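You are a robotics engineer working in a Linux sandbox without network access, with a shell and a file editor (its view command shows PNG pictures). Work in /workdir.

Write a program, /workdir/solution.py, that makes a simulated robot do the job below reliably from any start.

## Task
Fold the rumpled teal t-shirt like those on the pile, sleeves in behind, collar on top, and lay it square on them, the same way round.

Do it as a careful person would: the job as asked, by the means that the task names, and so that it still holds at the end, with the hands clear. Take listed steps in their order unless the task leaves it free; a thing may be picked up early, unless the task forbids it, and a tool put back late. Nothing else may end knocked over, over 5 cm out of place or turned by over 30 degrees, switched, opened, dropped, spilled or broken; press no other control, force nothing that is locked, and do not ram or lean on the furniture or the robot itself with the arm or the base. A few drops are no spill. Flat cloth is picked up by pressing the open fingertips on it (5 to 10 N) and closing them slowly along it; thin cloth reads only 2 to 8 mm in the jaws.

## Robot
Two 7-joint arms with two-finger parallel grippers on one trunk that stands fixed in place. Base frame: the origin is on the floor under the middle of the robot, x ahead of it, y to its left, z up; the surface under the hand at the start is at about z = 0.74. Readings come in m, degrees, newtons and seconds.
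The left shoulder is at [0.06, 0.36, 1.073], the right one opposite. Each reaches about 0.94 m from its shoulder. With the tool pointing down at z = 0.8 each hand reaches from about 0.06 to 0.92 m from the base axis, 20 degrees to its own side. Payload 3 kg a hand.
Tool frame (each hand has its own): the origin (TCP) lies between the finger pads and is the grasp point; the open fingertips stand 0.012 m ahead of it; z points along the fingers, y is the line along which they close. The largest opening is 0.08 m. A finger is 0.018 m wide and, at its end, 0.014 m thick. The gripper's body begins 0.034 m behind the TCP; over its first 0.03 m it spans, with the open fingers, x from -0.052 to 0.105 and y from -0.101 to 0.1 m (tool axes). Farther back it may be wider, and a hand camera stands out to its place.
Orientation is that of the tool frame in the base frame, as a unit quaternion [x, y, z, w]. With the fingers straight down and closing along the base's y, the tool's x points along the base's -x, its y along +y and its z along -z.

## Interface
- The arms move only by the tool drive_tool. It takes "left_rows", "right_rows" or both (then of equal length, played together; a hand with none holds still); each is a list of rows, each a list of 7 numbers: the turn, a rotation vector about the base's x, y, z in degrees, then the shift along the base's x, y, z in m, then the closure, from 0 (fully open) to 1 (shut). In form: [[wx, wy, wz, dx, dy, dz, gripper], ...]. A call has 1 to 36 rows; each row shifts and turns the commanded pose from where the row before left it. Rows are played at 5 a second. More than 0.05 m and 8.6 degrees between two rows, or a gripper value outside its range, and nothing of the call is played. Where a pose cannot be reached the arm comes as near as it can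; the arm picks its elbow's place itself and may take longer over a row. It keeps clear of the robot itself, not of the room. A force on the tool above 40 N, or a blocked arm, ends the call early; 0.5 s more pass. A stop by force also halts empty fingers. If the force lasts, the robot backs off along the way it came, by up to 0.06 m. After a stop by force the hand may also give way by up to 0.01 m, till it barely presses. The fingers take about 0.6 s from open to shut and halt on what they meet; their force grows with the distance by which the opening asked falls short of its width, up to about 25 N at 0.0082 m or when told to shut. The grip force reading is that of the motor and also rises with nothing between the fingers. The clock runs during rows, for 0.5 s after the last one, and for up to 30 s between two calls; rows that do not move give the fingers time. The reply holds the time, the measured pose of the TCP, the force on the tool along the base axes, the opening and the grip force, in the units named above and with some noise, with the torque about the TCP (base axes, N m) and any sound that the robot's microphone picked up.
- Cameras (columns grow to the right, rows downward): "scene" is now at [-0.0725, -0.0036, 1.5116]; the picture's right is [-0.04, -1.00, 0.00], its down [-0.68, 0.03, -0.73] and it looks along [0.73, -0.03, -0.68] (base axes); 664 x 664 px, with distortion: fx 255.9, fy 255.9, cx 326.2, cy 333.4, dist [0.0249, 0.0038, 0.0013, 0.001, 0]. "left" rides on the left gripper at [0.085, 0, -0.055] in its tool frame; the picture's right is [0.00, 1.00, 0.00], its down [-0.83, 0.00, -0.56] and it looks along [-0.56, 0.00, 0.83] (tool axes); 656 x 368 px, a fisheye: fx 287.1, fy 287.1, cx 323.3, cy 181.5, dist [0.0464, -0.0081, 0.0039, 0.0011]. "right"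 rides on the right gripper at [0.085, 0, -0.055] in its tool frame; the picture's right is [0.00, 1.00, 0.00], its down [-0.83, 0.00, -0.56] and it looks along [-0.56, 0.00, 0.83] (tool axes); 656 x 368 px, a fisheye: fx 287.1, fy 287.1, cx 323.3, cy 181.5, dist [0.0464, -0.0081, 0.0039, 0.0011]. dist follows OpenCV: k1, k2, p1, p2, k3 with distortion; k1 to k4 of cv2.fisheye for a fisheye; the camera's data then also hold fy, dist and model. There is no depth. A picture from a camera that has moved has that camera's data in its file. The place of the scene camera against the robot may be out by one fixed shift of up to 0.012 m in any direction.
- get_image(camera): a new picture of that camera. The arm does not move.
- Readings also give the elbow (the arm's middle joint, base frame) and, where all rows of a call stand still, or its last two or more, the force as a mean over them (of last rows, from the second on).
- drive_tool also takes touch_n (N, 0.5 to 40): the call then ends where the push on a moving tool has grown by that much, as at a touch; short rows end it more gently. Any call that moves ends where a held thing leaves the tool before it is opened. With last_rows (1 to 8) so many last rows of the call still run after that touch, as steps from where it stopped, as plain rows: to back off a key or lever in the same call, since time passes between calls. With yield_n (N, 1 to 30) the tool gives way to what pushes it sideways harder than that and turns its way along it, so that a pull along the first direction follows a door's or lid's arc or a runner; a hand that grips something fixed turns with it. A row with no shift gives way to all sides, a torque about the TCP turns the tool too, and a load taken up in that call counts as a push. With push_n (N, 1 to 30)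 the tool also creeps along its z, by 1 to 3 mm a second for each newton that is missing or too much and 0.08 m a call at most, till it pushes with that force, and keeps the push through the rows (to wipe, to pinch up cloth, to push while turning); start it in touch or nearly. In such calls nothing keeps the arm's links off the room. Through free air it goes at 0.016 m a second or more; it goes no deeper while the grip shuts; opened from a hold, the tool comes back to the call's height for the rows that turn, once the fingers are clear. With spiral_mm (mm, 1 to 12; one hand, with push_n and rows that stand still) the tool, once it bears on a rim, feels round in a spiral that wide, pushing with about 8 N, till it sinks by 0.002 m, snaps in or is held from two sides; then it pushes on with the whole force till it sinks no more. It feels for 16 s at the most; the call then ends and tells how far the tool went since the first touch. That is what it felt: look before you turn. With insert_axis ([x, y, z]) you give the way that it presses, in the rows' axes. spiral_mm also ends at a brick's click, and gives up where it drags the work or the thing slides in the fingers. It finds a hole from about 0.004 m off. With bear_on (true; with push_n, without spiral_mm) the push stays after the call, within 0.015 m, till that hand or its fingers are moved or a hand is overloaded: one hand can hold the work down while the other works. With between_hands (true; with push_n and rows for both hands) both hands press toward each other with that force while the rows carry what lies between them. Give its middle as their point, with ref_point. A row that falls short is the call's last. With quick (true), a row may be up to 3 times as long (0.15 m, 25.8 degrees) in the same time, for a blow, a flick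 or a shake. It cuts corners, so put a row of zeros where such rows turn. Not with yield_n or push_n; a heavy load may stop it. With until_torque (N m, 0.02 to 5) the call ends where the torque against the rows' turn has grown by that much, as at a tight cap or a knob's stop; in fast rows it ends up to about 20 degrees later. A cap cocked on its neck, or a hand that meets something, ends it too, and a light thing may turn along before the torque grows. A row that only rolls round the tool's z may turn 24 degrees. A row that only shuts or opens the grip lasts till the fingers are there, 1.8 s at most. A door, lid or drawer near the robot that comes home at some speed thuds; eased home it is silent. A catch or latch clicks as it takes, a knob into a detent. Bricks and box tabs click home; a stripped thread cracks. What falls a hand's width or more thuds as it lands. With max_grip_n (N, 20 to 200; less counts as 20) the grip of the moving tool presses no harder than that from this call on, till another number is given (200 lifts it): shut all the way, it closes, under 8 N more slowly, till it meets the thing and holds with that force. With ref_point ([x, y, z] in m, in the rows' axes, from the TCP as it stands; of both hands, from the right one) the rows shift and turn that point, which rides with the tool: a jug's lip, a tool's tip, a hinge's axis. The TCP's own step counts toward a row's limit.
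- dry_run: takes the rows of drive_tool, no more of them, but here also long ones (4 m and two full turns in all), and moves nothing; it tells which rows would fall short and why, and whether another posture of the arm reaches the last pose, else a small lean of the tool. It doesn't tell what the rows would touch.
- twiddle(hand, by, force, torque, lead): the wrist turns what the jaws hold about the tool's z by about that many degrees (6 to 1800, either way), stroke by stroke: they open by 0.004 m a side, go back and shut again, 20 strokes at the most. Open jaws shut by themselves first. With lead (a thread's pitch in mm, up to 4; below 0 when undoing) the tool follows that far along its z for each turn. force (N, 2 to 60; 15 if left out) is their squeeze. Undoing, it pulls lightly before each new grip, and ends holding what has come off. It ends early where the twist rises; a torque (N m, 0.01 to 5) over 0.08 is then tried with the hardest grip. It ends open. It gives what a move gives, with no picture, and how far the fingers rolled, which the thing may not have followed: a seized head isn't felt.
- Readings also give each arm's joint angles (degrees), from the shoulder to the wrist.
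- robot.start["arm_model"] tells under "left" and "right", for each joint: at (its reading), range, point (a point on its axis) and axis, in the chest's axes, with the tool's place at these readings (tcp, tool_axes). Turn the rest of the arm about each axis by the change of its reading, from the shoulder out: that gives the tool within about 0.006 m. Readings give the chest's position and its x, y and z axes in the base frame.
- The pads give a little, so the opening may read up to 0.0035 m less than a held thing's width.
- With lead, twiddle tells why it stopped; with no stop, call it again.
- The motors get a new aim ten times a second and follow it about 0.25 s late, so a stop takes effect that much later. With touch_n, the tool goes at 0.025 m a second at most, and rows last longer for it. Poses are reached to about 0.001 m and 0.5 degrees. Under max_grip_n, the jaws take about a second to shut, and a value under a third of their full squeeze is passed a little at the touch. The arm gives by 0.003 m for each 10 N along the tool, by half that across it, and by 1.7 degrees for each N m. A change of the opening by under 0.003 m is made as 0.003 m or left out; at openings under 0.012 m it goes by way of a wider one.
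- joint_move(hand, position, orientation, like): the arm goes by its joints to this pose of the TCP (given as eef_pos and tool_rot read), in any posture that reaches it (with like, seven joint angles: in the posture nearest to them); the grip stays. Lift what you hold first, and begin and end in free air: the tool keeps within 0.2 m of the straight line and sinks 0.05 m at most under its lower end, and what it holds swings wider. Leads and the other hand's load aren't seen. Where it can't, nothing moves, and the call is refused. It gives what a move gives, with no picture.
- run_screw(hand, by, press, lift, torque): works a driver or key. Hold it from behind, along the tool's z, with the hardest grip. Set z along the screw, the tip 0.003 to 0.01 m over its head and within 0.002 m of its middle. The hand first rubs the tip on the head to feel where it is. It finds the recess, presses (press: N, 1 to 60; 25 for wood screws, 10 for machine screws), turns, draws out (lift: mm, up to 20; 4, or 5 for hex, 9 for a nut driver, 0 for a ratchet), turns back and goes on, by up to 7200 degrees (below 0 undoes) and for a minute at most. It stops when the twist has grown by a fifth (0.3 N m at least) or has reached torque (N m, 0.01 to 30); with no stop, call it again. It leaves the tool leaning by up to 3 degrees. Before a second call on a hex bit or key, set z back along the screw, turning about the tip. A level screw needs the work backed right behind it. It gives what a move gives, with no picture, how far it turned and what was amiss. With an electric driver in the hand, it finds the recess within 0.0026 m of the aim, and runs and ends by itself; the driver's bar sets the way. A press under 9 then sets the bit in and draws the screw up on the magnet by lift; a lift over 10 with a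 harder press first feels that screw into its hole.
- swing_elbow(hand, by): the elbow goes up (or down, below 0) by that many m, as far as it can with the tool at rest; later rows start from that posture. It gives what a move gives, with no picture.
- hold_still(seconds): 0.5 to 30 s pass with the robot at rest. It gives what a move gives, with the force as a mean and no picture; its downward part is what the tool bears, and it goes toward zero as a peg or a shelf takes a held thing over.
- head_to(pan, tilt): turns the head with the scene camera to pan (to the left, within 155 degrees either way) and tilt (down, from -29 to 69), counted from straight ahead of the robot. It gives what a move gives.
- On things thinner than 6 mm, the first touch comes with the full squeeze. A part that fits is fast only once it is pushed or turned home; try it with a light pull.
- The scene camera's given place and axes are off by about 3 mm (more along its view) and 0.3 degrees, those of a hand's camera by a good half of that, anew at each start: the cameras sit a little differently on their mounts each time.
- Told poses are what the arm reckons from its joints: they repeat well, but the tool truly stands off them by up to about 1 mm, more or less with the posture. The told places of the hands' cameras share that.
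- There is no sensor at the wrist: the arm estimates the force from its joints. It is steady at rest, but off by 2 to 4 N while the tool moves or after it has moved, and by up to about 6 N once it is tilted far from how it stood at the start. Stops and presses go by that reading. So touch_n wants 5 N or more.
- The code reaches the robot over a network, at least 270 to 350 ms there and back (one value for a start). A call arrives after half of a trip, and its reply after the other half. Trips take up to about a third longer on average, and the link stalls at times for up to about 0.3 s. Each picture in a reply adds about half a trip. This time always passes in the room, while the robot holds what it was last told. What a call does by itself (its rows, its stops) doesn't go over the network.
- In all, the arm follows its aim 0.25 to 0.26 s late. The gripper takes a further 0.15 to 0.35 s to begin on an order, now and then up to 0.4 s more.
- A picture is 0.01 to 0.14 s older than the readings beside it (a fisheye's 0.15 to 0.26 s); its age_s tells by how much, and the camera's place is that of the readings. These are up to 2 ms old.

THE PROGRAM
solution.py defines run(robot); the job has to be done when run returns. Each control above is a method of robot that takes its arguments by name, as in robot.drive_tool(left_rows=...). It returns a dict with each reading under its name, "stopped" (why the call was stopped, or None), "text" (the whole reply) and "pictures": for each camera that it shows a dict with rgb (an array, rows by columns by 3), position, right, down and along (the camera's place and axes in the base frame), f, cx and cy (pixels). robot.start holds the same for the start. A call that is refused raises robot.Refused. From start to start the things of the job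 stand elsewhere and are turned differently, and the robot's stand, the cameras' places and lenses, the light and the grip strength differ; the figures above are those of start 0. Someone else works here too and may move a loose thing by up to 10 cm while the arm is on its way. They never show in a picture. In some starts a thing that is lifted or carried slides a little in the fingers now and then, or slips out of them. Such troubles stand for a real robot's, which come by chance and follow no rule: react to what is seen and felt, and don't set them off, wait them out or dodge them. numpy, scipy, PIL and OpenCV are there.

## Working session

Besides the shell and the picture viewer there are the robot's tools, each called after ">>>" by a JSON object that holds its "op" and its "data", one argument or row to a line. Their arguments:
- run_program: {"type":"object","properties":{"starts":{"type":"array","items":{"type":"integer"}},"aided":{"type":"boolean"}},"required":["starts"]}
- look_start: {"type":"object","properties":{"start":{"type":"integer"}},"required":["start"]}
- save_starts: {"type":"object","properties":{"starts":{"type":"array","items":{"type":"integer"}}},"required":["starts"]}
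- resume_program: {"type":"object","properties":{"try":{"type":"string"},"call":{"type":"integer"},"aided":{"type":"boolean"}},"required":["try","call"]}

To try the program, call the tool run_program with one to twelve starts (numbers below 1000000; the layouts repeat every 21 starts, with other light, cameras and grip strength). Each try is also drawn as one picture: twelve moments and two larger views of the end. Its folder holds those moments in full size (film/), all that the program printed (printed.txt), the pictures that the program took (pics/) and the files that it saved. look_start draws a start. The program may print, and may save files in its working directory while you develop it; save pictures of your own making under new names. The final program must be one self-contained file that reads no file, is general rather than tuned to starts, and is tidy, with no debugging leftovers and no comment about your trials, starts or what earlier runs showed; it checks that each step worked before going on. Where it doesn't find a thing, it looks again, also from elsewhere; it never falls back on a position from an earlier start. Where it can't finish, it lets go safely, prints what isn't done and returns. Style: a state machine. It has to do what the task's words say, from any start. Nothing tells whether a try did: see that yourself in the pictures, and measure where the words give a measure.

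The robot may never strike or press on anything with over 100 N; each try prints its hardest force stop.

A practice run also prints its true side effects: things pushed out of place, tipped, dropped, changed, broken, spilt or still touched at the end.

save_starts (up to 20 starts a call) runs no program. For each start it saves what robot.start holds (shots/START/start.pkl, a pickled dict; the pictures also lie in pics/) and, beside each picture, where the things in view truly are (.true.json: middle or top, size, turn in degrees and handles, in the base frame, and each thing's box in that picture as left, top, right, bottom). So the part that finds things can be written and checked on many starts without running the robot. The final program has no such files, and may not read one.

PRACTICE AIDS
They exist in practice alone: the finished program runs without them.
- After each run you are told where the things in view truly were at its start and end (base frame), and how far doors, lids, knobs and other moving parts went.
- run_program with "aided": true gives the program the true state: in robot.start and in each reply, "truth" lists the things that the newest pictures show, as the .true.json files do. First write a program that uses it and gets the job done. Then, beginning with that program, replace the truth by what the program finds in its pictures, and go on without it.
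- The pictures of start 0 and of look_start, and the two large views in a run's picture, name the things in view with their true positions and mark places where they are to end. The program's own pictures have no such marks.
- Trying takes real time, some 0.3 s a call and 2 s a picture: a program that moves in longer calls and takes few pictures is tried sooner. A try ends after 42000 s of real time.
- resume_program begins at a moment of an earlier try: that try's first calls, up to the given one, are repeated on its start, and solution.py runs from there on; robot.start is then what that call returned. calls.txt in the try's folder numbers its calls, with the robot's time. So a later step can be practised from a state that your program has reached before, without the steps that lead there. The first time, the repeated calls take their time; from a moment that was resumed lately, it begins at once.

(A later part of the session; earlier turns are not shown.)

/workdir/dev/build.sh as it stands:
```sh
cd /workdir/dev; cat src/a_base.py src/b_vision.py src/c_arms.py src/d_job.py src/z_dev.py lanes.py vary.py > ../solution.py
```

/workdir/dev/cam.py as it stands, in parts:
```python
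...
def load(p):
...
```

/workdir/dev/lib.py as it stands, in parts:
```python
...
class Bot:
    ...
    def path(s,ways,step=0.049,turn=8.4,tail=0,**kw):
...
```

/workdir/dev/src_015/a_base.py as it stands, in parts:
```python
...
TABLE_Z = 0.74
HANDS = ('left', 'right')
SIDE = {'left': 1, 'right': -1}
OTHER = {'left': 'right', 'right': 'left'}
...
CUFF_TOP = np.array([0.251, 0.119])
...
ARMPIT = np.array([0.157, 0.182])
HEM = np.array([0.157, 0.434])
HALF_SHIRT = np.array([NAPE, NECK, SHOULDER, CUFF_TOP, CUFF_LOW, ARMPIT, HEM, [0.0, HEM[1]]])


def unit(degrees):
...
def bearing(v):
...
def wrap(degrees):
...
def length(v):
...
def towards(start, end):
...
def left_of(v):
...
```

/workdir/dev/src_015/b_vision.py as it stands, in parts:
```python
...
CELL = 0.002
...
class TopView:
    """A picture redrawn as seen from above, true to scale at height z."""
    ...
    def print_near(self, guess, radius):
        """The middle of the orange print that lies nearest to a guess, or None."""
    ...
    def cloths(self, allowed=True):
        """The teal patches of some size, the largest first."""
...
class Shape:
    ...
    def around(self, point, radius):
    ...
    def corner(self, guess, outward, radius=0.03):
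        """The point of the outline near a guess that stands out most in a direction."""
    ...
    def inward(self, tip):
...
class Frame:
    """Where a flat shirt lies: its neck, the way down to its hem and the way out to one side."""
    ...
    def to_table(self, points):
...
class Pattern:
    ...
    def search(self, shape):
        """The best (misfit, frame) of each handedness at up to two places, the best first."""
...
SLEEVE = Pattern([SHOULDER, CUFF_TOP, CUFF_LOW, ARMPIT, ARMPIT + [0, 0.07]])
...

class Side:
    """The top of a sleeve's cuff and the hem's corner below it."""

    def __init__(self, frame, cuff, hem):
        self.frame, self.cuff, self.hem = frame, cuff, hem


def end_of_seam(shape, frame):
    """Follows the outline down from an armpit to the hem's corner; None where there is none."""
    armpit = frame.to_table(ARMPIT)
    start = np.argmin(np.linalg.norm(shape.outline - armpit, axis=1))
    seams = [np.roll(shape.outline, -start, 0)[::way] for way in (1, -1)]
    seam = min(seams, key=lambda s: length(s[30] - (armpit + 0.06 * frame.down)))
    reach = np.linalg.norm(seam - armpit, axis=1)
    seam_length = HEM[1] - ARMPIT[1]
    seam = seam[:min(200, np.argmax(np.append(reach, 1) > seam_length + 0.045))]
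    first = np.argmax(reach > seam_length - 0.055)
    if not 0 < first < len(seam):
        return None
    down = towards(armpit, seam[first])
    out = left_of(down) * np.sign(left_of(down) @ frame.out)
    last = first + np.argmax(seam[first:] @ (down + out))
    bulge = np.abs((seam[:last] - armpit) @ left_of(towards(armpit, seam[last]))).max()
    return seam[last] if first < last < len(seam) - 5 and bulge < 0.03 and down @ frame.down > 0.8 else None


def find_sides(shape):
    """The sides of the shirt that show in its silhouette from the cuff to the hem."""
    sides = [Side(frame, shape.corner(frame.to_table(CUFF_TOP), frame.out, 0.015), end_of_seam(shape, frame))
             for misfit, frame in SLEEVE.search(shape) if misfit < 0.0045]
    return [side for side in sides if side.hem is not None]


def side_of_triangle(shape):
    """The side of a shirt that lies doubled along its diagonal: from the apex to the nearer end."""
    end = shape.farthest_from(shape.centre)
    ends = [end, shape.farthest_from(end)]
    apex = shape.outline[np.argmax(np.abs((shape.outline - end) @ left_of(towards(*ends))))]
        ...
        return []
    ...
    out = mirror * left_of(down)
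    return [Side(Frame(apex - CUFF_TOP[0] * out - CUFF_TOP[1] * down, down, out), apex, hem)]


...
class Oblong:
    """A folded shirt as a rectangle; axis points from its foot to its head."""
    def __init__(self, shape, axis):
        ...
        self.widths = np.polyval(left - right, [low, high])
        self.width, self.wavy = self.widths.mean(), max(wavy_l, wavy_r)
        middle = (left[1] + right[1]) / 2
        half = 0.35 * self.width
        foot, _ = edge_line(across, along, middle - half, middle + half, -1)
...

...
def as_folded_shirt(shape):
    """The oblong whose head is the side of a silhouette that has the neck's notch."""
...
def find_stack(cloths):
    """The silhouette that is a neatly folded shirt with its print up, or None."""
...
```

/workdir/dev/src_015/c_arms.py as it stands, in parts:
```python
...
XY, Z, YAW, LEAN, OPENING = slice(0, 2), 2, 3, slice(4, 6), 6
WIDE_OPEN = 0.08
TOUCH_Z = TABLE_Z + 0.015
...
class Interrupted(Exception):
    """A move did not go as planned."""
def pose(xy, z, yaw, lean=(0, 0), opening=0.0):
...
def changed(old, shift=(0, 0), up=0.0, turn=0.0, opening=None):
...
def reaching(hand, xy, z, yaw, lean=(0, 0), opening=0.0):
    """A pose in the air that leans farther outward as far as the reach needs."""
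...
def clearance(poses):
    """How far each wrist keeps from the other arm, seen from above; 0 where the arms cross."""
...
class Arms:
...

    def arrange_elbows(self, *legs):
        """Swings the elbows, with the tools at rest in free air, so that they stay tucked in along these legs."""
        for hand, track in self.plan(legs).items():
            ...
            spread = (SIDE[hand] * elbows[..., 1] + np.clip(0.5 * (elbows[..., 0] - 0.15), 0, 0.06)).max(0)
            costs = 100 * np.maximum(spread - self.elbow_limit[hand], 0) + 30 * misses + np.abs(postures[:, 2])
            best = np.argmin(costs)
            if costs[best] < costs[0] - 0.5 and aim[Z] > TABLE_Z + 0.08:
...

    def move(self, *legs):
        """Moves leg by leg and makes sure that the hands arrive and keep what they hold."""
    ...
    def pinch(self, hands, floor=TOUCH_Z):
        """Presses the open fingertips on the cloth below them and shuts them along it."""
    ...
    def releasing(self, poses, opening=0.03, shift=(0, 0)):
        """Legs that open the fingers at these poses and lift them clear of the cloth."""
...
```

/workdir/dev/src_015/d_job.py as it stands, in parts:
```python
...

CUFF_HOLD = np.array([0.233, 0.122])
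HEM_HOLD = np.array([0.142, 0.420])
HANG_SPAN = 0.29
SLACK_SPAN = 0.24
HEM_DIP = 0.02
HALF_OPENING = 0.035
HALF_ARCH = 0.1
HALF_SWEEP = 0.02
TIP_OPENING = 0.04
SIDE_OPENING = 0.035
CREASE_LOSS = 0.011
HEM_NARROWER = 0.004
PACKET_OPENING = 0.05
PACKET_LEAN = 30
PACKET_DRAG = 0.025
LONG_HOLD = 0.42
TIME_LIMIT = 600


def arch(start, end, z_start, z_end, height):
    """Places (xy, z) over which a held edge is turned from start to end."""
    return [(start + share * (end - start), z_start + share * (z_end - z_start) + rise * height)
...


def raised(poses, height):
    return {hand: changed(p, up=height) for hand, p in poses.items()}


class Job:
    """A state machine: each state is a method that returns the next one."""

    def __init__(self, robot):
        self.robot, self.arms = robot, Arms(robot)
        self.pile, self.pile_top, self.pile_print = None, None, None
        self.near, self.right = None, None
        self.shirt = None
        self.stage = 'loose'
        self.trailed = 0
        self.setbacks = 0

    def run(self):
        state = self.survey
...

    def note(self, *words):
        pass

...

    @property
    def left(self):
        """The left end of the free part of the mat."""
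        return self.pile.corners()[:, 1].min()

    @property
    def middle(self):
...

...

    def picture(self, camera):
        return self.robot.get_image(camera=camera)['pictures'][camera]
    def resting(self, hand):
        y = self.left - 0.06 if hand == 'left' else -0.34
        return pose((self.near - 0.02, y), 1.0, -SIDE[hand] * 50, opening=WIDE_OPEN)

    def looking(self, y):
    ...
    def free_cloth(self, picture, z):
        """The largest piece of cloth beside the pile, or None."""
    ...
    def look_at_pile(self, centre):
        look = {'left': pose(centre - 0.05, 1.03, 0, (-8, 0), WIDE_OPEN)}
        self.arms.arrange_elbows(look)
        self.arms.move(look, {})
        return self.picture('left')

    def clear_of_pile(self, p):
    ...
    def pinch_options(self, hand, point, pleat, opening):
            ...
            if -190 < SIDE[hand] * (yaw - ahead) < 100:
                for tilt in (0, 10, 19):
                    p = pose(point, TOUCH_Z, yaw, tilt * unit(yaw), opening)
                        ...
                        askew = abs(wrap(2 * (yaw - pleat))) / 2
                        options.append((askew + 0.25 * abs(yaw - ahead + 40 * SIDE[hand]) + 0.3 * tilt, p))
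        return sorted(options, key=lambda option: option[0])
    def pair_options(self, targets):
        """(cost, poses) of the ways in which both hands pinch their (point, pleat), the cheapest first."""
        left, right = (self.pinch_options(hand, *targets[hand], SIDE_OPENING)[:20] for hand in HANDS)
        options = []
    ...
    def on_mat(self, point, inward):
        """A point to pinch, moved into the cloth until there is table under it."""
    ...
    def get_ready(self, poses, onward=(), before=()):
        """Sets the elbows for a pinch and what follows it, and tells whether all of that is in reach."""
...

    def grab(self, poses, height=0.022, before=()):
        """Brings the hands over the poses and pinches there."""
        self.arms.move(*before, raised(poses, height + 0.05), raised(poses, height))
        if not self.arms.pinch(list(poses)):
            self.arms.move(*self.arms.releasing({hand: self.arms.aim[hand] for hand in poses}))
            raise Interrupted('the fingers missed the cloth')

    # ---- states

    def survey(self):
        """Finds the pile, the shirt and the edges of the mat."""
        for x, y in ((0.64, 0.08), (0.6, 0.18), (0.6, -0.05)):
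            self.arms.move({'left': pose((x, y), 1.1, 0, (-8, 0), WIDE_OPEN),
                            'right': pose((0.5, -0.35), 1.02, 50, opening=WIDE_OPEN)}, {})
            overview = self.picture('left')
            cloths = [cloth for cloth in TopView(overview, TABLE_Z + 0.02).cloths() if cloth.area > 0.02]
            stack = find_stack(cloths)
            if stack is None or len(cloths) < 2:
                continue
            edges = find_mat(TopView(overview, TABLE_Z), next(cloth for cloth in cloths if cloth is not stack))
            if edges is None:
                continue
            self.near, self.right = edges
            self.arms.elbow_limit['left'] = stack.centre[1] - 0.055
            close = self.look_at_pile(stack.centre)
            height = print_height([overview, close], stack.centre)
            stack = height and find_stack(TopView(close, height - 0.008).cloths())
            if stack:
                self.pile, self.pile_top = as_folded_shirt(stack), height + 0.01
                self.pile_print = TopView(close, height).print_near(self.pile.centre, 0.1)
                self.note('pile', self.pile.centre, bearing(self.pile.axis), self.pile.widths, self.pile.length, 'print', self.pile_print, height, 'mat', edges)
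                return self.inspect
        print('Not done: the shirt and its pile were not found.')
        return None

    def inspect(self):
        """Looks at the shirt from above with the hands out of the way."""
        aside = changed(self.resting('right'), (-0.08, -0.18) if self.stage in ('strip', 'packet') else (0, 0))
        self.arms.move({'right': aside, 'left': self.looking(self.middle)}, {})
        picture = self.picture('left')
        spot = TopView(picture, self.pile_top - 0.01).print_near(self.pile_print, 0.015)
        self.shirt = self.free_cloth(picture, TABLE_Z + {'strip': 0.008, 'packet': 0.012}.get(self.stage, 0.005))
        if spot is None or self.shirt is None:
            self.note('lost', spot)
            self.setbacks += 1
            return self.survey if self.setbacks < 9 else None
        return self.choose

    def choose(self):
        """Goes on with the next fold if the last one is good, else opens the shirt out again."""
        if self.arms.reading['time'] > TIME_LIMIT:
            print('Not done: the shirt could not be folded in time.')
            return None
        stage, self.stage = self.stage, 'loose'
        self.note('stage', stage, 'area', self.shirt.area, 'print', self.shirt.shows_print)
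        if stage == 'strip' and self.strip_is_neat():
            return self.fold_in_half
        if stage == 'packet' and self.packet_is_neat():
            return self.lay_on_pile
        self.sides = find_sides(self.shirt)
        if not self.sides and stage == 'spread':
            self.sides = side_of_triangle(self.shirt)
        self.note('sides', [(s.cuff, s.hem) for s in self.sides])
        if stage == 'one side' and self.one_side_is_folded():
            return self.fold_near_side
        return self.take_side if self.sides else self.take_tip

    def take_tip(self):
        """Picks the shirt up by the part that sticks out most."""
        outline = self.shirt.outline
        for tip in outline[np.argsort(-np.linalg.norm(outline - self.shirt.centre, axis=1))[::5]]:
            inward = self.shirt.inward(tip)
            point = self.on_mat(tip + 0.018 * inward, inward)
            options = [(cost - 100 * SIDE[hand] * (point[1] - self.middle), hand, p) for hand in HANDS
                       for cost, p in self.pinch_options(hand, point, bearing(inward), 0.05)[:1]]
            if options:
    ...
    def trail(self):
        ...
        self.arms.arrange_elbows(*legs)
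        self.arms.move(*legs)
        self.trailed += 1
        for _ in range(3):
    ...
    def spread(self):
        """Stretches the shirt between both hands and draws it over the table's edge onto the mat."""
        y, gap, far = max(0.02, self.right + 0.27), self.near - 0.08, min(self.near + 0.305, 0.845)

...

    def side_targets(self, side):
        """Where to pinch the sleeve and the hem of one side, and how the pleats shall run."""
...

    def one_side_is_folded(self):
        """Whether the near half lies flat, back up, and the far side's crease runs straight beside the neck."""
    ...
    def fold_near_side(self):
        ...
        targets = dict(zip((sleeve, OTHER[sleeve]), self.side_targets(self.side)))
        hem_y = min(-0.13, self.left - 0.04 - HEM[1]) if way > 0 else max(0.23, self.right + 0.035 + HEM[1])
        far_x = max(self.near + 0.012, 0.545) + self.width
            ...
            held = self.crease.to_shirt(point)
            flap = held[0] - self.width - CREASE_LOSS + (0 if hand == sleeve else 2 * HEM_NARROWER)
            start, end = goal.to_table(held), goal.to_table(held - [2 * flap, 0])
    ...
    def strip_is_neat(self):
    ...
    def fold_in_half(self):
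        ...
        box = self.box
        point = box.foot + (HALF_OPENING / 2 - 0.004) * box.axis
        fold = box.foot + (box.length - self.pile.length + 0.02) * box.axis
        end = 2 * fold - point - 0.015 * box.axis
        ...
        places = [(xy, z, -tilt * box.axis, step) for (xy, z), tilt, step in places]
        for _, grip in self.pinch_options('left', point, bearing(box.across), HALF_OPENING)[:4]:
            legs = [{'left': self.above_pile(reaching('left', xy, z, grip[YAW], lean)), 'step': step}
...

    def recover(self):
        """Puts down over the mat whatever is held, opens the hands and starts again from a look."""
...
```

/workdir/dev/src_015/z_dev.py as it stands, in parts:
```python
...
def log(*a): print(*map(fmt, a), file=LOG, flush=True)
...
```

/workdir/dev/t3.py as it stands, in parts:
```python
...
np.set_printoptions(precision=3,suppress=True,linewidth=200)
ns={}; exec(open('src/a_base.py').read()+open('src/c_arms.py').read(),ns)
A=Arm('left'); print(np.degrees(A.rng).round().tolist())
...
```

```bash
cd /workdir/dev; python3 - <<'E'
import re
p='src/b_vision.py'; s=open(p).read()
s=s.replace('''class Side:
    """The top of a sleeve's cuff and the hem's corner below it."""

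    def __init__(self, frame, cuff, hem):
        self.frame, self.cuff, self.hem = frame, cuff, hem
''','''class Side:
    """The top of a sleeve's cuff and the hem's corner below it; smooth if that corner lies open."""

    def __init__(self, shape, frame, cuff, hem):
        self.frame, self.cuff, self.hem = frame, cuff, hem
        angle = 360 * len(shape.around(hem, 0.04)) * CELL**2 / (np.pi * 0.04**2)
        self.smooth = 68 < angle < 115 and length(hem - frame.to_table(ARMPIT)) > SEAM_LENGTH - 0.025
''')
s=s.replace('''    seam_length = HEM[1] - ARMPIT[1]
    seam = seam[:min(200, np.argmax(np.append(reach, 1) > seam_length + 0.045))]
    first = np.argmax(reach > seam_length - 0.055)
''','''    seam = seam[:min(200, np.argmax(np.append(reach, 1) > SEAM_LENGTH + 0.045))]
    first = np.argmax(reach > SEAM_LENGTH - 0.1)
''')
s=s.replace('''    sides = [Side(frame, shape.corner(frame.to_table(CUFF_TOP), frame.out, 0.015), end_of_seam(shape, frame))
             for misfit, frame in SLEEVE.search(shape) if misfit < 0.0045]
    return [side for side in sides if side.hem is not None]
''','''    seams = [(frame, end_of_seam(shape, frame)) for misfit, frame in SLEEVE.search(shape) if misfit < 0.0045]
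    return [Side(shape, frame, shape.corner(frame.to_table(CUFF_TOP), frame.out, 0.015), hem)
            for frame, hem in seams if hem is not None]
''')
s=s.replace("return [Side(Frame(apex","return [Side(shape, Frame(apex")
open(p,'w').write(s)
p='src/a_base.py'; s=open(p).read()
s=s.replace("[0.0, HEM[1]]])\n","[0.0, HEM[1]]])\nSEAM_LENGTH = HEM[1] - ARMPIT[1]\n")
open(p,'w').write(s)
E
cat > t4.py <<'E'
import sys,glob,re
from cam import *
ns={}; exec(open('src/a_base.py').read()+open('src/b_vision.py').read(),ns)
for run in sys.argv[1:]:
  for k in range(12):
    try: L=open(f'/workdir/runs/{run}_start{k}/log.txt').read()
    except Exception: continue
    m=re.search(r'pile \[([\d.]+),([\d.]+)\]',L); py=float(m[2])
    for f in sorted(glob.glob(f'/workdir/runs/{run}_start{k}/p[0-9]*_left.png'))[3:]:
        n=os.path.basename(f)[:-9]
        if not re.search('spread|loose|oneside',n): continue
        c=load(f); v=ns['TopView'](c,0.745); sh=v.cloths((ns['GRID'][...,1]<py-0.11))[0]
        sides=ns['find_sides'](sh); tri=ns['side_of_triangle'](sh) if 'spread' in n else []
        T=[o for o in c['truth'] if 'lies_open' in o][0]; own=np.array([v for kk,v in T.items() if 'own' in kk][0])[:,:2]
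        out=[]
        for s in sides or tri:
            ang=360*len(sh.around(s.hem,0.04))*4e-6/(np.pi*0.0016)
            out.append('%s ang %.0f seam %.3f err %.3f %.3f %s'%('S' if sides else 'T',ang,np.linalg.norm(s.hem-s.frame.to_table(ns['ARMPIT'])),np.linalg.norm(own[:2]-s.hem,axis=1).min(),np.linalg.norm(own[2:]-s.cuff,axis=1).min(),s.smooth))
        print(run,k,n,out)
E
python3 t4.py 014 015
```

```text
014 0 p031_spread ['S ang 70 seam 0.243 err 0.014 0.016 True']
014 0 p044_loose ['S ang 117 seam 0.189 err 0.057 0.014 False']
014 0 p060_spread ['S ang 64 seam 0.243 err 0.009 0.013 False']
014 1 p030_spread ['S ang 63 seam 0.245 err 0.009 0.008 False']
014 1 p043_oneside ['S ang 114 seam 0.191 err 0.052 0.012 False']
014 1 p056_loose ['S ang 135 seam 0.207 err 0.028 0.013 False']
014 1 p069_oneside ['S ang 95 seam 0.234 err 0.006 0.013 True']
014 1 p082_loose []
014 2 p033_spread ['S ang 61 seam 0.250 err 0.031 0.009 False']
014 2 p043_loose []
014 2 p063_spread ['S ang 76 seam 0.250 err 0.010 0.011 True']
014 3 p031_spread ['S ang 40 seam 0.259 err 0.025 0.012 False']
014 3 p044_loose ['S ang 117 seam 0.248 err 0.006 0.010 False']
014 3 p057_oneside ['S ang 104 seam 0.259 err 0.003 0.011 True']
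014 3 p075_loose []
014 4 p030_spread ['S ang 83 seam 0.242 err 0.021 0.010 True']
014 4 p043_oneside ['S ang 115 seam 0.178 err 0.056 0.009 False']
014 4 p078_spread []
014 5 p031_spread ['S ang 67 seam 0.246 err 0.014 0.012 False']
014 5 p044_loose ['S ang 118 seam 0.163 err 0.076 0.009 False']
014 5 p070_spread []
014 6 p030_spread ['S ang 42 seam 0.253 err 0.027 0.016 False']
014 6 p043_loose ['S ang 107 seam 0.256 err 0.012 0.018 True']
014 6 p056_oneside ['S ang 95 seam 0.263 err 0.008 0.014 True']
014 6 p074_loose []
014 7 p034_spread ['T ang 73 seam 0.268 err 0.305 0.324 True']
014 7 p048_loose ['S ang 120 seam 0.192 err 0.055 0.013 False']
014 7 p075_spread ['T ang 57 seam 0.259 err 0.008 0.009 False']
014 8 p033_spread ['S ang 91 seam 0.218 err 0.017 0.009 False']
014 8 p047_oneside ['S ang 110 seam 0.216 err 0.022 0.011 False']
014 8 p062_loose ['S ang 127 seam 0.251 err 0.003 0.009 False']
014 9 p034_spread ['S ang 93 seam 0.230 err 0.024 0.008 True']
014 9 p049_oneside ['S ang 126 seam 0.227 err 0.017 0.010 False']
014 9 p062_loose ['S ang 145 seam 0.250 err 0.025 0.007 False']
014 10 p024_spread ['S ang 59 seam 0.239 err 0.003 0.007 False']
014 10 p038_oneside ['S ang 111 seam 0.254 err 0.001 0.013 True']
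014 10 p058_loose []
014 10 p084_spread []
014 11 p025_spread ['S ang 72 seam 0.240 err 0.020 0.012 True']
014 11 p039_oneside ['S ang 103 seam 0.211 err 0.028 0.014 False']
014 11 p072_loose []
015 0 p031_spread ['S ang 76 seam 0.241 err 0.019 0.015 True']
015 0 p044_loose ['S ang 99 seam 0.259 err 0.014 0.014 True']
015 0 p057_oneside ['S ang 102 seam 0.260 err 0.009 0.016 True']
015 1 p030_spread ['S ang 70 seam 0.234 err 0.009 0.009 True']
015 1 p043_oneside ['S ang 111 seam 0.249 err 0.009 0.014 True']
015 2 p033_spread ['S ang 57 seam 0.255 err 0.018 0.010 False']
015 2 p047_oneside ['S ang 122 seam 0.195 err 0.045 0.010 False']
015 2 p093_spread ['S ang 103 seam 0.229 err 0.013 0.012 True']
015 3 p031_spread ['S ang 65 seam 0.252 err 0.024 0.012 False']
015 3 p044_loose ['S ang 120 seam 0.188 err 0.057 0.010 False']
015 3 p070_spread ['S ang 91 seam 0.160 err 0.061 0.009 False']
015 4 p030_spread ['S ang 72 seam 0.230 err 0.017 0.009 True']
015 4 p043_oneside ['S ang 104 seam 0.255 err 0.005 0.009 True']
015 4 p057_loose []
015 4 p083_spread ['S ang 57 seam 0.243 err 0.007 0.010 False']
015 5 p031_spread ['S ang 66 seam 0.245 err 0.015 0.011 False']
015 5 p044_loose ['S ang 111 seam 0.255 err 0.009 0.011 True']
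015 5 p057_oneside ['S ang 101 seam 0.261 err 0.008 0.011 True']
015 6 p030_spread ['S ang 46 seam 0.257 err 0.027 0.015 False']
015 6 p043_loose ['S ang 107 seam 0.253 err 0.011 0.015 True']
015 6 p057_oneside ['S ang 99 seam 0.255 err 0.008 0.012 True']
015 6 p070_loose ['S ang 96 seam 0.263 err 0.005 0.014 True']
015 7 p034_spread []
015 7 p053_spread ['S ang 89 seam 0.227 err 0.038 0.010 False']
015 7 p071_spread ['S ang 60 seam 0.232 err 0.011 0.010 False']
015 8 p033_spread ['S ang 97 seam 0.236 err 0.010 0.009 True']
015 8 p047_oneside ['S ang 143 seam 0.185 err 0.045 0.011 False']
015 8 p062_loose ['S ang 111 seam 0.222 err 0.029 0.011 False']
015 9 p026_spread ['S ang 89 seam 0.235 err 0.025 0.009 True']
015 9 p039_oneside ['S ang 115 seam 0.191 err 0.054 0.009 False']
015 9 p084_spread []
015 10 p033_spread ['S ang 66 seam 0.245 err 0.015 0.008 False']
015 10 p047_oneside ['S ang 122 seam 0.194 err 0.044 0.010 False']
015 10 p066_spread ['S ang 112 seam 0.240 err 0.006 0.009 True']
015 11 p033_spread ['S ang 80 seam 0.248 err 0.026 0.012 True']
015 11 p047_oneside ['S ang 103 seam 0.261 err 0.001 0.014 True']
015 11 p077_loose ['S ang 133 seam 0.162 err 0.031 0.013 False']
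```

```bash
cd /workdir/dev; python3 - <<'E'
p='src/b_vision.py'; s=open(p).read()
s=s.replace('''    """The top of a sleeve's cuff and the hem's corner below it; smooth if that corner lies open."""

    def __init__(self, shape, frame, cuff, hem):
        self.frame, self.cuff, self.hem = frame, cuff, hem
        angle = 360 * len(shape.around(hem, 0.04)) * CELL**2 / (np.pi * 0.04**2)
        self.smooth = 68 < angle < 115 and length(hem - frame.to_table(ARMPIT)) > SEAM_LENGTH - 0.025
''','''    """The top of a sleeve's cuff and the hem's corner below it; whole if none of the seam is tucked under."""

    def __init__(self, frame, cuff, hem):
        self.frame, self.cuff, self.hem = frame, cuff, hem
        self.whole = length(hem - frame.to_table(ARMPIT)) > SEAM_LENGTH - 0.012
''')
s=s.replace("Side(shape, frame,","Side(frame,").replace("Side(shape, Frame(","Side(Frame(")
s=s.replace('''        self.width, self.wavy = self.widths.mean(), max(wavy_l, wavy_r)
''','''        self.width, self.wavy = self.widths.mean(), max(wavy_l, wavy_r)
        self.flare = np.degrees(np.arctan((left[0] - right[0]) / 2))
''')
open(p,'w').write(s)

p='src/c_arms.py'; s=open(p).read()
s=s.replace('''    def arrange_elbows(self, *legs):
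''','''    def arrange_elbows(self, *legs, tight=False):
''')
s=s.replace('''            costs = 100 * np.maximum(spread - self.elbow_limit[hand], 0) + 30 * misses + np.abs(postures[:, 2])
''','''            excess = np.maximum(spread - (0 if tight else self.elbow_limit[hand]), 0)
            costs = 100 * excess + 30 * misses + np.abs(postures[:, 2])
''')
open(p,'w').write(s)

p='src/d_job.py'; s=open(p).read()
a=s.index('CUFF_HOLD ='); b=s.index('def arch')
s=s[:a]+'''CUFF_HOLD = np.array([0.233, 0.122])
HEM_HOLD = np.array([0.142, 0.420])
HANG_SPAN = 0.295
ROUGH_SLOPE = 45
ROUGH_DRIFT = 0.06
ROUGH_INSET = 0.014
TIP_OPENING = 0.04
SIDE_OPENING = 0.035
FAR_CREASE_LOSS = 0.012
NEAR_CREASE_LOSS = 0.019
HEM_NARROWER = 0.004
HALF_ARCH = 0.15
PACKET_OPENING = 0.04
PACKET_LEAN = 22
PACKET_DRAG = 0.02
PACKET_RELEASE = 0.03
LONG_HOLD = 0.42
TIME_LIMIT = 700


'''+s[b:]

s=s.replace('''def raised(poses, height):
    return {hand: changed(p, up=height) for hand, p in poses.items()}
''','''def raised(poses, height):
    return {hand: changed(p, up=height) for hand, p in poses.items()}


def on_fold(middle, z, facing, span, ahead=0, opening=0.0):
    """Both hands on a fold that runs across the bearing it faces. They lean toward each other, the nearer more."""
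    poses = {}
    for hand in HANDS:
        outward = SIDE[hand] * left_of(unit(facing))
        lean = ahead * unit(facing) - (20 - 10 * outward[0]) * outward
        poses[hand] = reaching(hand, middle + span / 2 * outward, z, facing - 90 * SIDE[hand], lean, opening)
    return poses
''')
s=s.replace('''        self.pile, self.pile_top, self.pile_print = None, None, None
''','''        self.pile, self.pile_top, self.pile_print = None, None, None
        self.home = None
''')
s=s.replace('''        self.trailed = 0
        self.setbacks = 0
''','''        self.trailed = 0
        self.passes = 0
        self.setbacks = 0
''')
s=s.replace('''        y = self.left - 0.06 if hand == 'left' else -0.34
        return pose((self.near - 0.02, y), 1.0, -SIDE[hand] * 50, opening=WIDE_OPEN)
''','''        y = self.home.centre[1] - 0.155 if hand == 'left' else -0.34
        return pose((self.near - 0.02, y), 1.0, -SIDE[hand] * 50, opening=WIDE_OPEN)

    def aside(self):
        """A pose of the right hand that hides nothing on the mat."""
        return changed(self.resting('right'), (-0.08, -0.18))
''')
s=s.replace('''    def picture(self, camera):''','''    @property
    def parking(self):
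        """Where the fold of the finished shirt waits while the pile is fetched."""
        return np.array([self.near + 0.02, max(self.right + 0.13, -0.15)])

    def picture(self, camera):''')
s=s.replace('''        look = {'left': pose(centre - 0.05, 1.03, 0, (-8, 0), WIDE_OPEN)}
        self.arms.arrange_elbows(look)
        self.arms.move(look, {})
        return self.picture('left')
''','''        look = {'left': pose(centre - [0.01, 0.03], 1.05, 0, (-8, 0), WIDE_OPEN)}
        self.arms.arrange_elbows(look)
        self.arms.move(look | ({'right': self.resting('right')} if self.home else {}), {})
        return self.picture('left')

    def measure_pile(self, picture, guess):
        """Takes the pile's place from a picture, and tells whether it shows near the guess."""
        stack = find_stack([cloth for cloth in TopView(picture, self.pile_top - 0.018).cloths()
                            if length(cloth.centre - guess) < 0.15])
        if stack:
            self.pile = as_folded_shirt(stack)
            self.pile_print = TopView(picture, self.pile_top - 0.01).print_near(self.pile.centre, 0.1)
            self.note('pile', self.pile.centre, bearing(self.pile.axis), self.pile.widths, self.pile.length, 'print', self.pile_print, self.pile_top)
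        return stack is not None
''')
s=s.replace("for tilt in (0, 10, 19):","for tilt in (0, 10, 19, -14, -27):").replace("40 * SIDE[hand]) + 0.3 * tilt, p))","40 * SIDE[hand]) + 0.3 * abs(tilt), p))")
s=s.replace("SIDE_OPENING)[:20] for","SIDE_OPENING)[:30] for")
s=s.replace('''    def grab(self, poses, height=0.022, before=()):
        """Brings the hands over the poses and pinches there."""
        self.arms.move(*before, raised(poses, height + 0.05), raised(poses, height))
        if not self.arms.pinch(list(poses)):
            self.arms.move(*self.arms.releasing({hand: self.arms.aim[hand] for hand in poses}))
            raise Interrupted('the fingers missed the cloth')
''','''    def grab(self, poses, height=0.022, before=()):
        """Brings the hands over the poses and pinches there."""
        self.arms.move(*before, raised(poses, height + 0.05), raised(poses, height))
        if not self.arms.pinch(list(poses), min(p[Z] for p in poses.values())):
            self.arms.move(*self.arms.releasing({hand: self.arms.aim[hand] for hand in poses}))
            raise Interrupted('the fingers missed the cloth')
        self.stage = 'loose'

    def carry(self, facing, floor, foot, axis, level):
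        """Lifts the folded shirt by the ends of its fold from the height floor, and lays it front up on level.

        Its front faces the bearing facing once it hangs. Tells whether that was in reach."""
        box, inset = self.box, PACKET_OPENING / 2 - 0.006
        hold, end = box.foot + inset * box.axis, foot + (inset + 0.004) * axis
        span, drop = box.widths[0] - 0.036, box.length - 0.015
        goal = facing + wrap(bearing(axis) - facing)
        high = max(floor, level) + drop + 0.025
        over = hold + 0.06 * box.axis
        grip = on_fold(hold, floor + 0.015, facing, span, opening=PACKET_OPENING)
        lift = [on_fold(hold, floor + 0.045, facing, span) | {'step': 0.015},
                on_fold(over, high, facing, span) | {'step': 0.035}]
        turn = [on_fold(over, high, step, span) for step in np.linspace(facing, goal, int(abs(goal - facing) / 25) + 2)[1:]]
        turn += [on_fold(end + (drop + PACKET_DRAG) * axis, level + drop + 0.025, goal, span, PACKET_LEAN) | {'step': 0.03}]
        last = on_fold(end, level + 0.03, goal, span, PACKET_LEAN)
        lay = [{'rows': 2}, on_fold(end + 0.03 * axis, level + 0.04, goal, span, PACKET_LEAN) | {'step': 0.03},
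               last | {'step': 0.015}]
        self.note('carry', grip['left'], grip['right'], turn[-1]['left'], turn[-1]['right'])
        for before in ([], [{hand: self.resting(hand) for hand in HANDS}]):
            if self.get_ready(grip, lift + turn + lay, before):
                self.grab(grip, 0.035, before)
                self.arms.move(*lift)
                self.note('lifted')
                self.arms.move(*turn)
                self.note('over')
                self.arms.move(*lay, *self.arms.releasing(last, PACKET_RELEASE, -0.01 * axis))
                return True
        return False

    def push_pile(self, goal, side, lean, gap):
        """Slides the pile with the open fingers of the left hand against its left (1) or right (-1) side."""
        def beside(centre, box, gap, z, step):
            xy = centre + side * (box.width / 2 + gap) * box.across
            yaw = bearing(box.axis) + side * box.flare - 90
            return {'left': pose(xy, z, yaw, lean * box.across, WIDE_OPEN), 'step': step}

        pile, home, low = self.pile, self.home, TOUCH_Z + 0.004
        over = beside(pile.centre, pile, -0.12 if side > 0 else gap + 0.02, 0.89, 0.049)
        legs = [beside(pile.centre, pile, gap + 0.016, 0.86, 0.04), beside(pile.centre, pile, gap + 0.016, low, 0.025),
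                beside(pile.centre, pile, gap - 0.006, low, 0.006), beside(goal, home, gap, low, 0.018),
                beside(goal, home, gap + 0.02, low, 0.01), beside(goal, home, gap + 0.02, 0.87, 0.04)]
        self.arms.move(over)
        self.arms.arrange_elbows(*legs, tight=side > 0)
        self.arms.move(*legs)
''')
s=s.replace('''            stack = height and find_stack(TopView(close, height - 0.008).cloths())
            if stack:
                self.pile, self.pile_top = as_folded_shirt(stack), height + 0.01
                self.pile_print = TopView(close, height).print_near(self.pile.centre, 0.1)
                self.note('pile', self.pile.centre, bearing(self.pile.axis), self.pile.widths, self.pile.length, 'print', self.pile_print, height, 'mat', edges)
                return self.inspect
''','''            if height is None:
                continue
            self.pile_top = height + 0.01
            if self.measure_pile(close, stack.centre):
                self.note('mat', edges)
                self.home = self.pile
                return self.inspect
''')
a=s.index("    def inspect(self):"); b=s.index("    def take_tip(self):")
s=s[:a]+'''    def inspect(self):
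        """Looks at the shirt from above with the hands out of the way."""
        if self.stage == 'turned':
            hand, looks = 'right', {'left': self.resting('left'), 'right': self.looking(self.parking[1])}
        else:
            right = self.aside() if self.stage in ('strip', 'packet') else self.resting('right')
            hand, looks = 'left', {'left': self.looking(max(self.middle, 0.0)), 'right': right}
        self.arms.move(looks, {})
        picture = self.picture(hand)
        self.shirt = self.free_cloth(picture, TABLE_Z + {'strip': 0.008, 'packet': 0.012, 'turned': 0.008}.get(self.stage, 0.005))
        pile_stays = hand == 'right' or TopView(picture, self.pile_top - 0.01).print_near(self.pile_print, 0.015) is not None
        if self.shirt is None or not pile_stays:
            self.note('lost', pile_stays)
            self.setbacks += 1
            return self.survey if self.setbacks < 9 else None
        return self.choose

    def choose(self):
        """Goes on with the next step if the last one came out well, else opens the shirt out again."""
        if self.arms.reading['time'] > TIME_LIMIT:
            print('Not done: the shirt could not be folded in time.')
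            return None
        self.note('stage', self.stage, 'area', self.shirt.area, 'print', self.shirt.shows_print)
        if self.stage == 'turned' and self.packet_is_neat(self.home.axis):
            return self.fetch_pile if self.pile is self.home else self.lay_on_pile
        if self.pile is not self.home:
            return self.return_pile
        if self.stage == 'packet' and self.packet_is_neat(self.box.axis):
            return self.turn_over
        if self.stage == 'strip' and self.strip_is_neat():
            return self.fold_in_half
        self.sides = find_sides(self.shirt)
        if not self.sides and self.stage == 'spread':
            self.sides = side_of_triangle(self.shirt)
        self.note('sides', [(s.cuff, s.hem, s.whole) for s in self.sides])
        if self.stage == 'one side' and self.one_side_is_folded():
            return self.fold_near_side
        return self.take_side if self.sides and self.passes < 6 else self.take_tip

'''+s[b:]
s=s.replace('''        self.trailed = 0
        return self.trail
''','''        self.trailed = self.passes = 0
        return self.trail
''')
s=s.replace("min(self.near + 0.305, 0.845)","min(self.near + 0.305, 0.832)")
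a=s.index("    def side_targets(self, side):"); b=s.index("    def one_side_is_folded(self):")
s=s[:a]+'''    def is_rough(self, side):
        """Whether the hem's corner of a side lies doubled, so that the shirt cannot come out smooth from it."""
        return self.stage == 'spread' or not side.whole

    def side_targets(self, side):
        """Where to pinch the sleeve and the hem of one side, and how the pleats shall run."""
        down = towards(side.frame.to_table(ARMPIT), side.hem)
        corners = ((side.cuff, 0.018, -side.frame.out),
                   (side.hem, ROUGH_INSET if self.is_rough(side) else 0.02, self.shirt.inward(side.hem)))
        return [(self.on_mat(corner + inset * inward, inward), bearing(down)) for corner, inset, inward in corners]

    def take_side(self):
        """Pinches a sleeve and the hem's corner below it."""
        options = []
        for side in self.sides:
            cuff, hem = self.side_targets(side)
            for hand in HANDS:
                crossed = -300 * SIDE[hand] * (cuff[0][1] - hem[0][1])
                for cost, poses in self.pair_options({hand: cuff, OTHER[hand]: hem})[:40]:
                    camera_inside = unit(poses[OTHER[hand]][YAW]) @ (hem[0] - cuff[0]) > 0
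                    options.append((cost + crossed + 30 * camera_inside, hand, self.is_rough(side), poses))
        for cost, self.sleeve_hand, self.rough, poses in sorted(options, key=lambda option: option[0])[:12]:
            self.note('try', cost, self.sleeve_hand, self.rough, poses['left'], poses['right'], clearance(poses))
            if self.get_ready(poses):
                self.grab(poses)
                self.passes += 1
                return self.fold_far_side
        return self.take_tip

    def fold_far_side(self):
        """Draws the shirt flat onto the mat by one side, and turns that side over.

        A doubled hem hangs lowest at first, so that it drops open."""
        aim, sleeve, hem = self.arms.aim, self.sleeve_hand, OTHER[self.sleeve_hand]
        yaws = {}
        for hand in HANDS:
            twist = aim[hand][YAW] - bearing(aim[OTHER[hand]][XY] - aim[hand][XY])
            yaws[hand] = -SIDE[hand] * (90 if abs(wrap(twist)) < 120 else -70)
        y = max(0.02, self.right + 0.29) if sleeve == 'right' else 0.02
        gap, centre = self.near - 0.1, max(self.near + 0.225, 0.76)
        crease = centre + self.width / 2 + FAR_CREASE_LOSS
        lead = CUFF_HOLD[0] - HEM_HOLD[0]
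        level = min(HANG_SPAN, length(aim[sleeve][XY] - aim[hem][XY]) - 0.005) if self.rough else HANG_SPAN
        hanging, dip = 0.93 * np.hypot(level, lead) * unit(ROUGH_SLOPE) if self.rough else (level, lead)
        drift = ROUGH_DRIFT * self.rough * SIDE[hem]

        def both(hem_x, hem_z, sleeve_x, sleeve_z, lean=0, span=level, shift=0.0):
            return {hand: reaching(hand, (x, y + shift + SIDE[hand] * span / 2), z, yaws[hand], (lean, 0))
                    for hand, x, z in ((hem, hem_x, hem_z), (sleeve, sleeve_x, sleeve_z))}

        hang = [both(self.near + 0.05, 1.22 - dip, self.near + 0.05, 1.22, span=hanging, shift=drift / 2),
                both(gap, 1.26 - dip, gap, 1.26, span=hanging, shift=drift)]
        draw = [both(gap - 0.02, 0.86, gap - 0.02, 0.86 + (dip + lead) / 2, span=(hanging + level) / 2, shift=drift),
                both(self.near - 0.01, 0.8, self.near + 0.075, 0.85, shift=drift), both(centre + 0.01, 0.8, centre + 0.09, 0.84),
                both(centre + 0.115, 0.82, centre + 0.12, 0.945) | {'step': 0.035}]
        self.arms.move(raised(aim, 0.08))
        self.arms.arrange_elbows(*hang, *draw)
        self.arms.move(*hang)
        self.note('hang')
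        self.arms.move(*draw)
        seen = self.free_cloth(self.picture('scene'), TABLE_Z + 0.005)
        face_up = seen is not None and seen.shows_print
        self.note('face up', face_up, 'yaws', yaws, 'sleeve', sleeve)
        end = both(2 * (crease - HEM_NARROWER) - centre - HEM_HOLD[0], 0.768, 2 * crease - centre - CUFF_HOLD[0], 0.768, 14)
        self.arms.move(both(crease - 0.01, 0.8, crease - 0.015, 0.875, 14) | {'step': 0.03},
                       end | {'step': 0.03}, *self.arms.releasing(end, shift=(-0.01, 0)))
        self.stage = 'loose' if face_up or self.rough else 'one side'
        return self.inspect

'''+s[b:]
s=s.replace("if way > 0 else max(0.23, self.right + 0.035 + HEM[1])","if way > 0 else max(0.2, self.right + 0.03 + HEM[1])")
s=s.replace("flap = held[0] - self.width - CREASE_LOSS +","flap = held[0] - self.width - NEAR_CREASE_LOSS +")
s=s.replace("(HALF_OPENING / 2 - 0.004)","(SIDE_OPENING / 2 - 0.004)").replace("bearing(box.across), HALF_OPENING)","bearing(box.across), SIDE_OPENING)")
s=s.replace("self.pile.length + 0.02) * box.axis","self.pile.length + 0.012) * box.axis")
a=s.index("                self.arms.move(*legs)\n                self.note('halved')"); b=s.index("    def recover(self):")
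s=s[:a]+'''                self.arms.move(*legs, *self.arms.releasing({'left': legs[-1]['left']}, shift=0.012 * box.axis))
                self.stage = 'packet'
                return self.inspect
        return self.take_tip

    def packet_is_neat(self, axis):
        self.box = box = Oblong(self.shirt, axis)
        self.note('packet', 'foot', box.foot, bearing(box.axis), 'widths', box.widths, 'length', box.length, 'wavy', box.wavy, 'skew', box.skew, 'fill', box.fill, 'notch', box.notch)
        return abs(box.width - self.width) < 0.06 and abs(box.length - self.pile.length) < 0.06

    def turn_over(self):
        """Lays the folded shirt down front up, the same way round as the pile, on the right of the mat."""
        if not self.carry(bearing(-self.box.axis), TABLE_Z, self.parking, self.home.axis, TABLE_Z):
            return self.take_tip
        self.stage = 'turned'
        return self.inspect

    def fetch_pile(self):
        """Slides the pile to where both hands reach it."""
        if not self.measure_pile(self.look_at_pile(self.pile.centre), self.pile.centre):
            raise Interrupted('the pile is not in view')
        self.home = self.pile
        goal = np.array([max(self.near + 0.11, 0.66), self.parking[1] + 0.3])
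        self.push_pile(goal, 1, 10, 0.011)
        if not self.measure_pile(self.look_at_pile(goal), goal):
            raise Interrupted('the pile is not in view')
        return self.inspect

    def lay_on_pile(self):
        """Lays the folded shirt on the pile."""
        pile = self.pile
        foot = pile.foot + (pile.length - self.box.length) / 2 * pile.axis
        if not self.carry(bearing(self.box.axis), TABLE_Z, foot, pile.axis, self.pile_top):
            self.stage = 'loose'
            return self.return_pile
        self.stage = 'laid'
        self.look_at_pile(pile.centre)
        return self.return_pile

    def return_pile(self):
        """Slides the pile back to where it stood."""
        self.arms.move({'right': self.resting('right')})
        self.push_pile(self.home.centre, -1, 40, 0.014)
        self.pile = self.home
        return self.verify if self.stage == 'laid' else self.inspect

    def verify(self):
        self.look_at_pile(self.pile.centre)
        self.arms.move({'left': self.looking(self.middle + 0.1)}, {})
        self.picture('left')
        return None

'''+s[b:]
open(p,'w').write(s)
E
grep -n "CREASE_LOSS\|HALF_\|SLACK\|HEM_DIP" src/d_job.py
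```

```text
11:FAR_CREASE_LOSS = 0.012
12:NEAR_CREASE_LOSS = 0.019
14:HALF_ARCH = 0.15
416:        crease = centre + self.width / 2 + FAR_CREASE_LOSS
474:            flap = held[0] - self.width - NEAR_CREASE_LOSS + (0 if hand == sleeve else 2 * HEM_NARROWER)
500:        places = zip(arch(point, end, 0.765, 0.785, HALF_ARCH), (0, 10, 25, 28), (0.025, 0.04, 0.04, 0.03))
```

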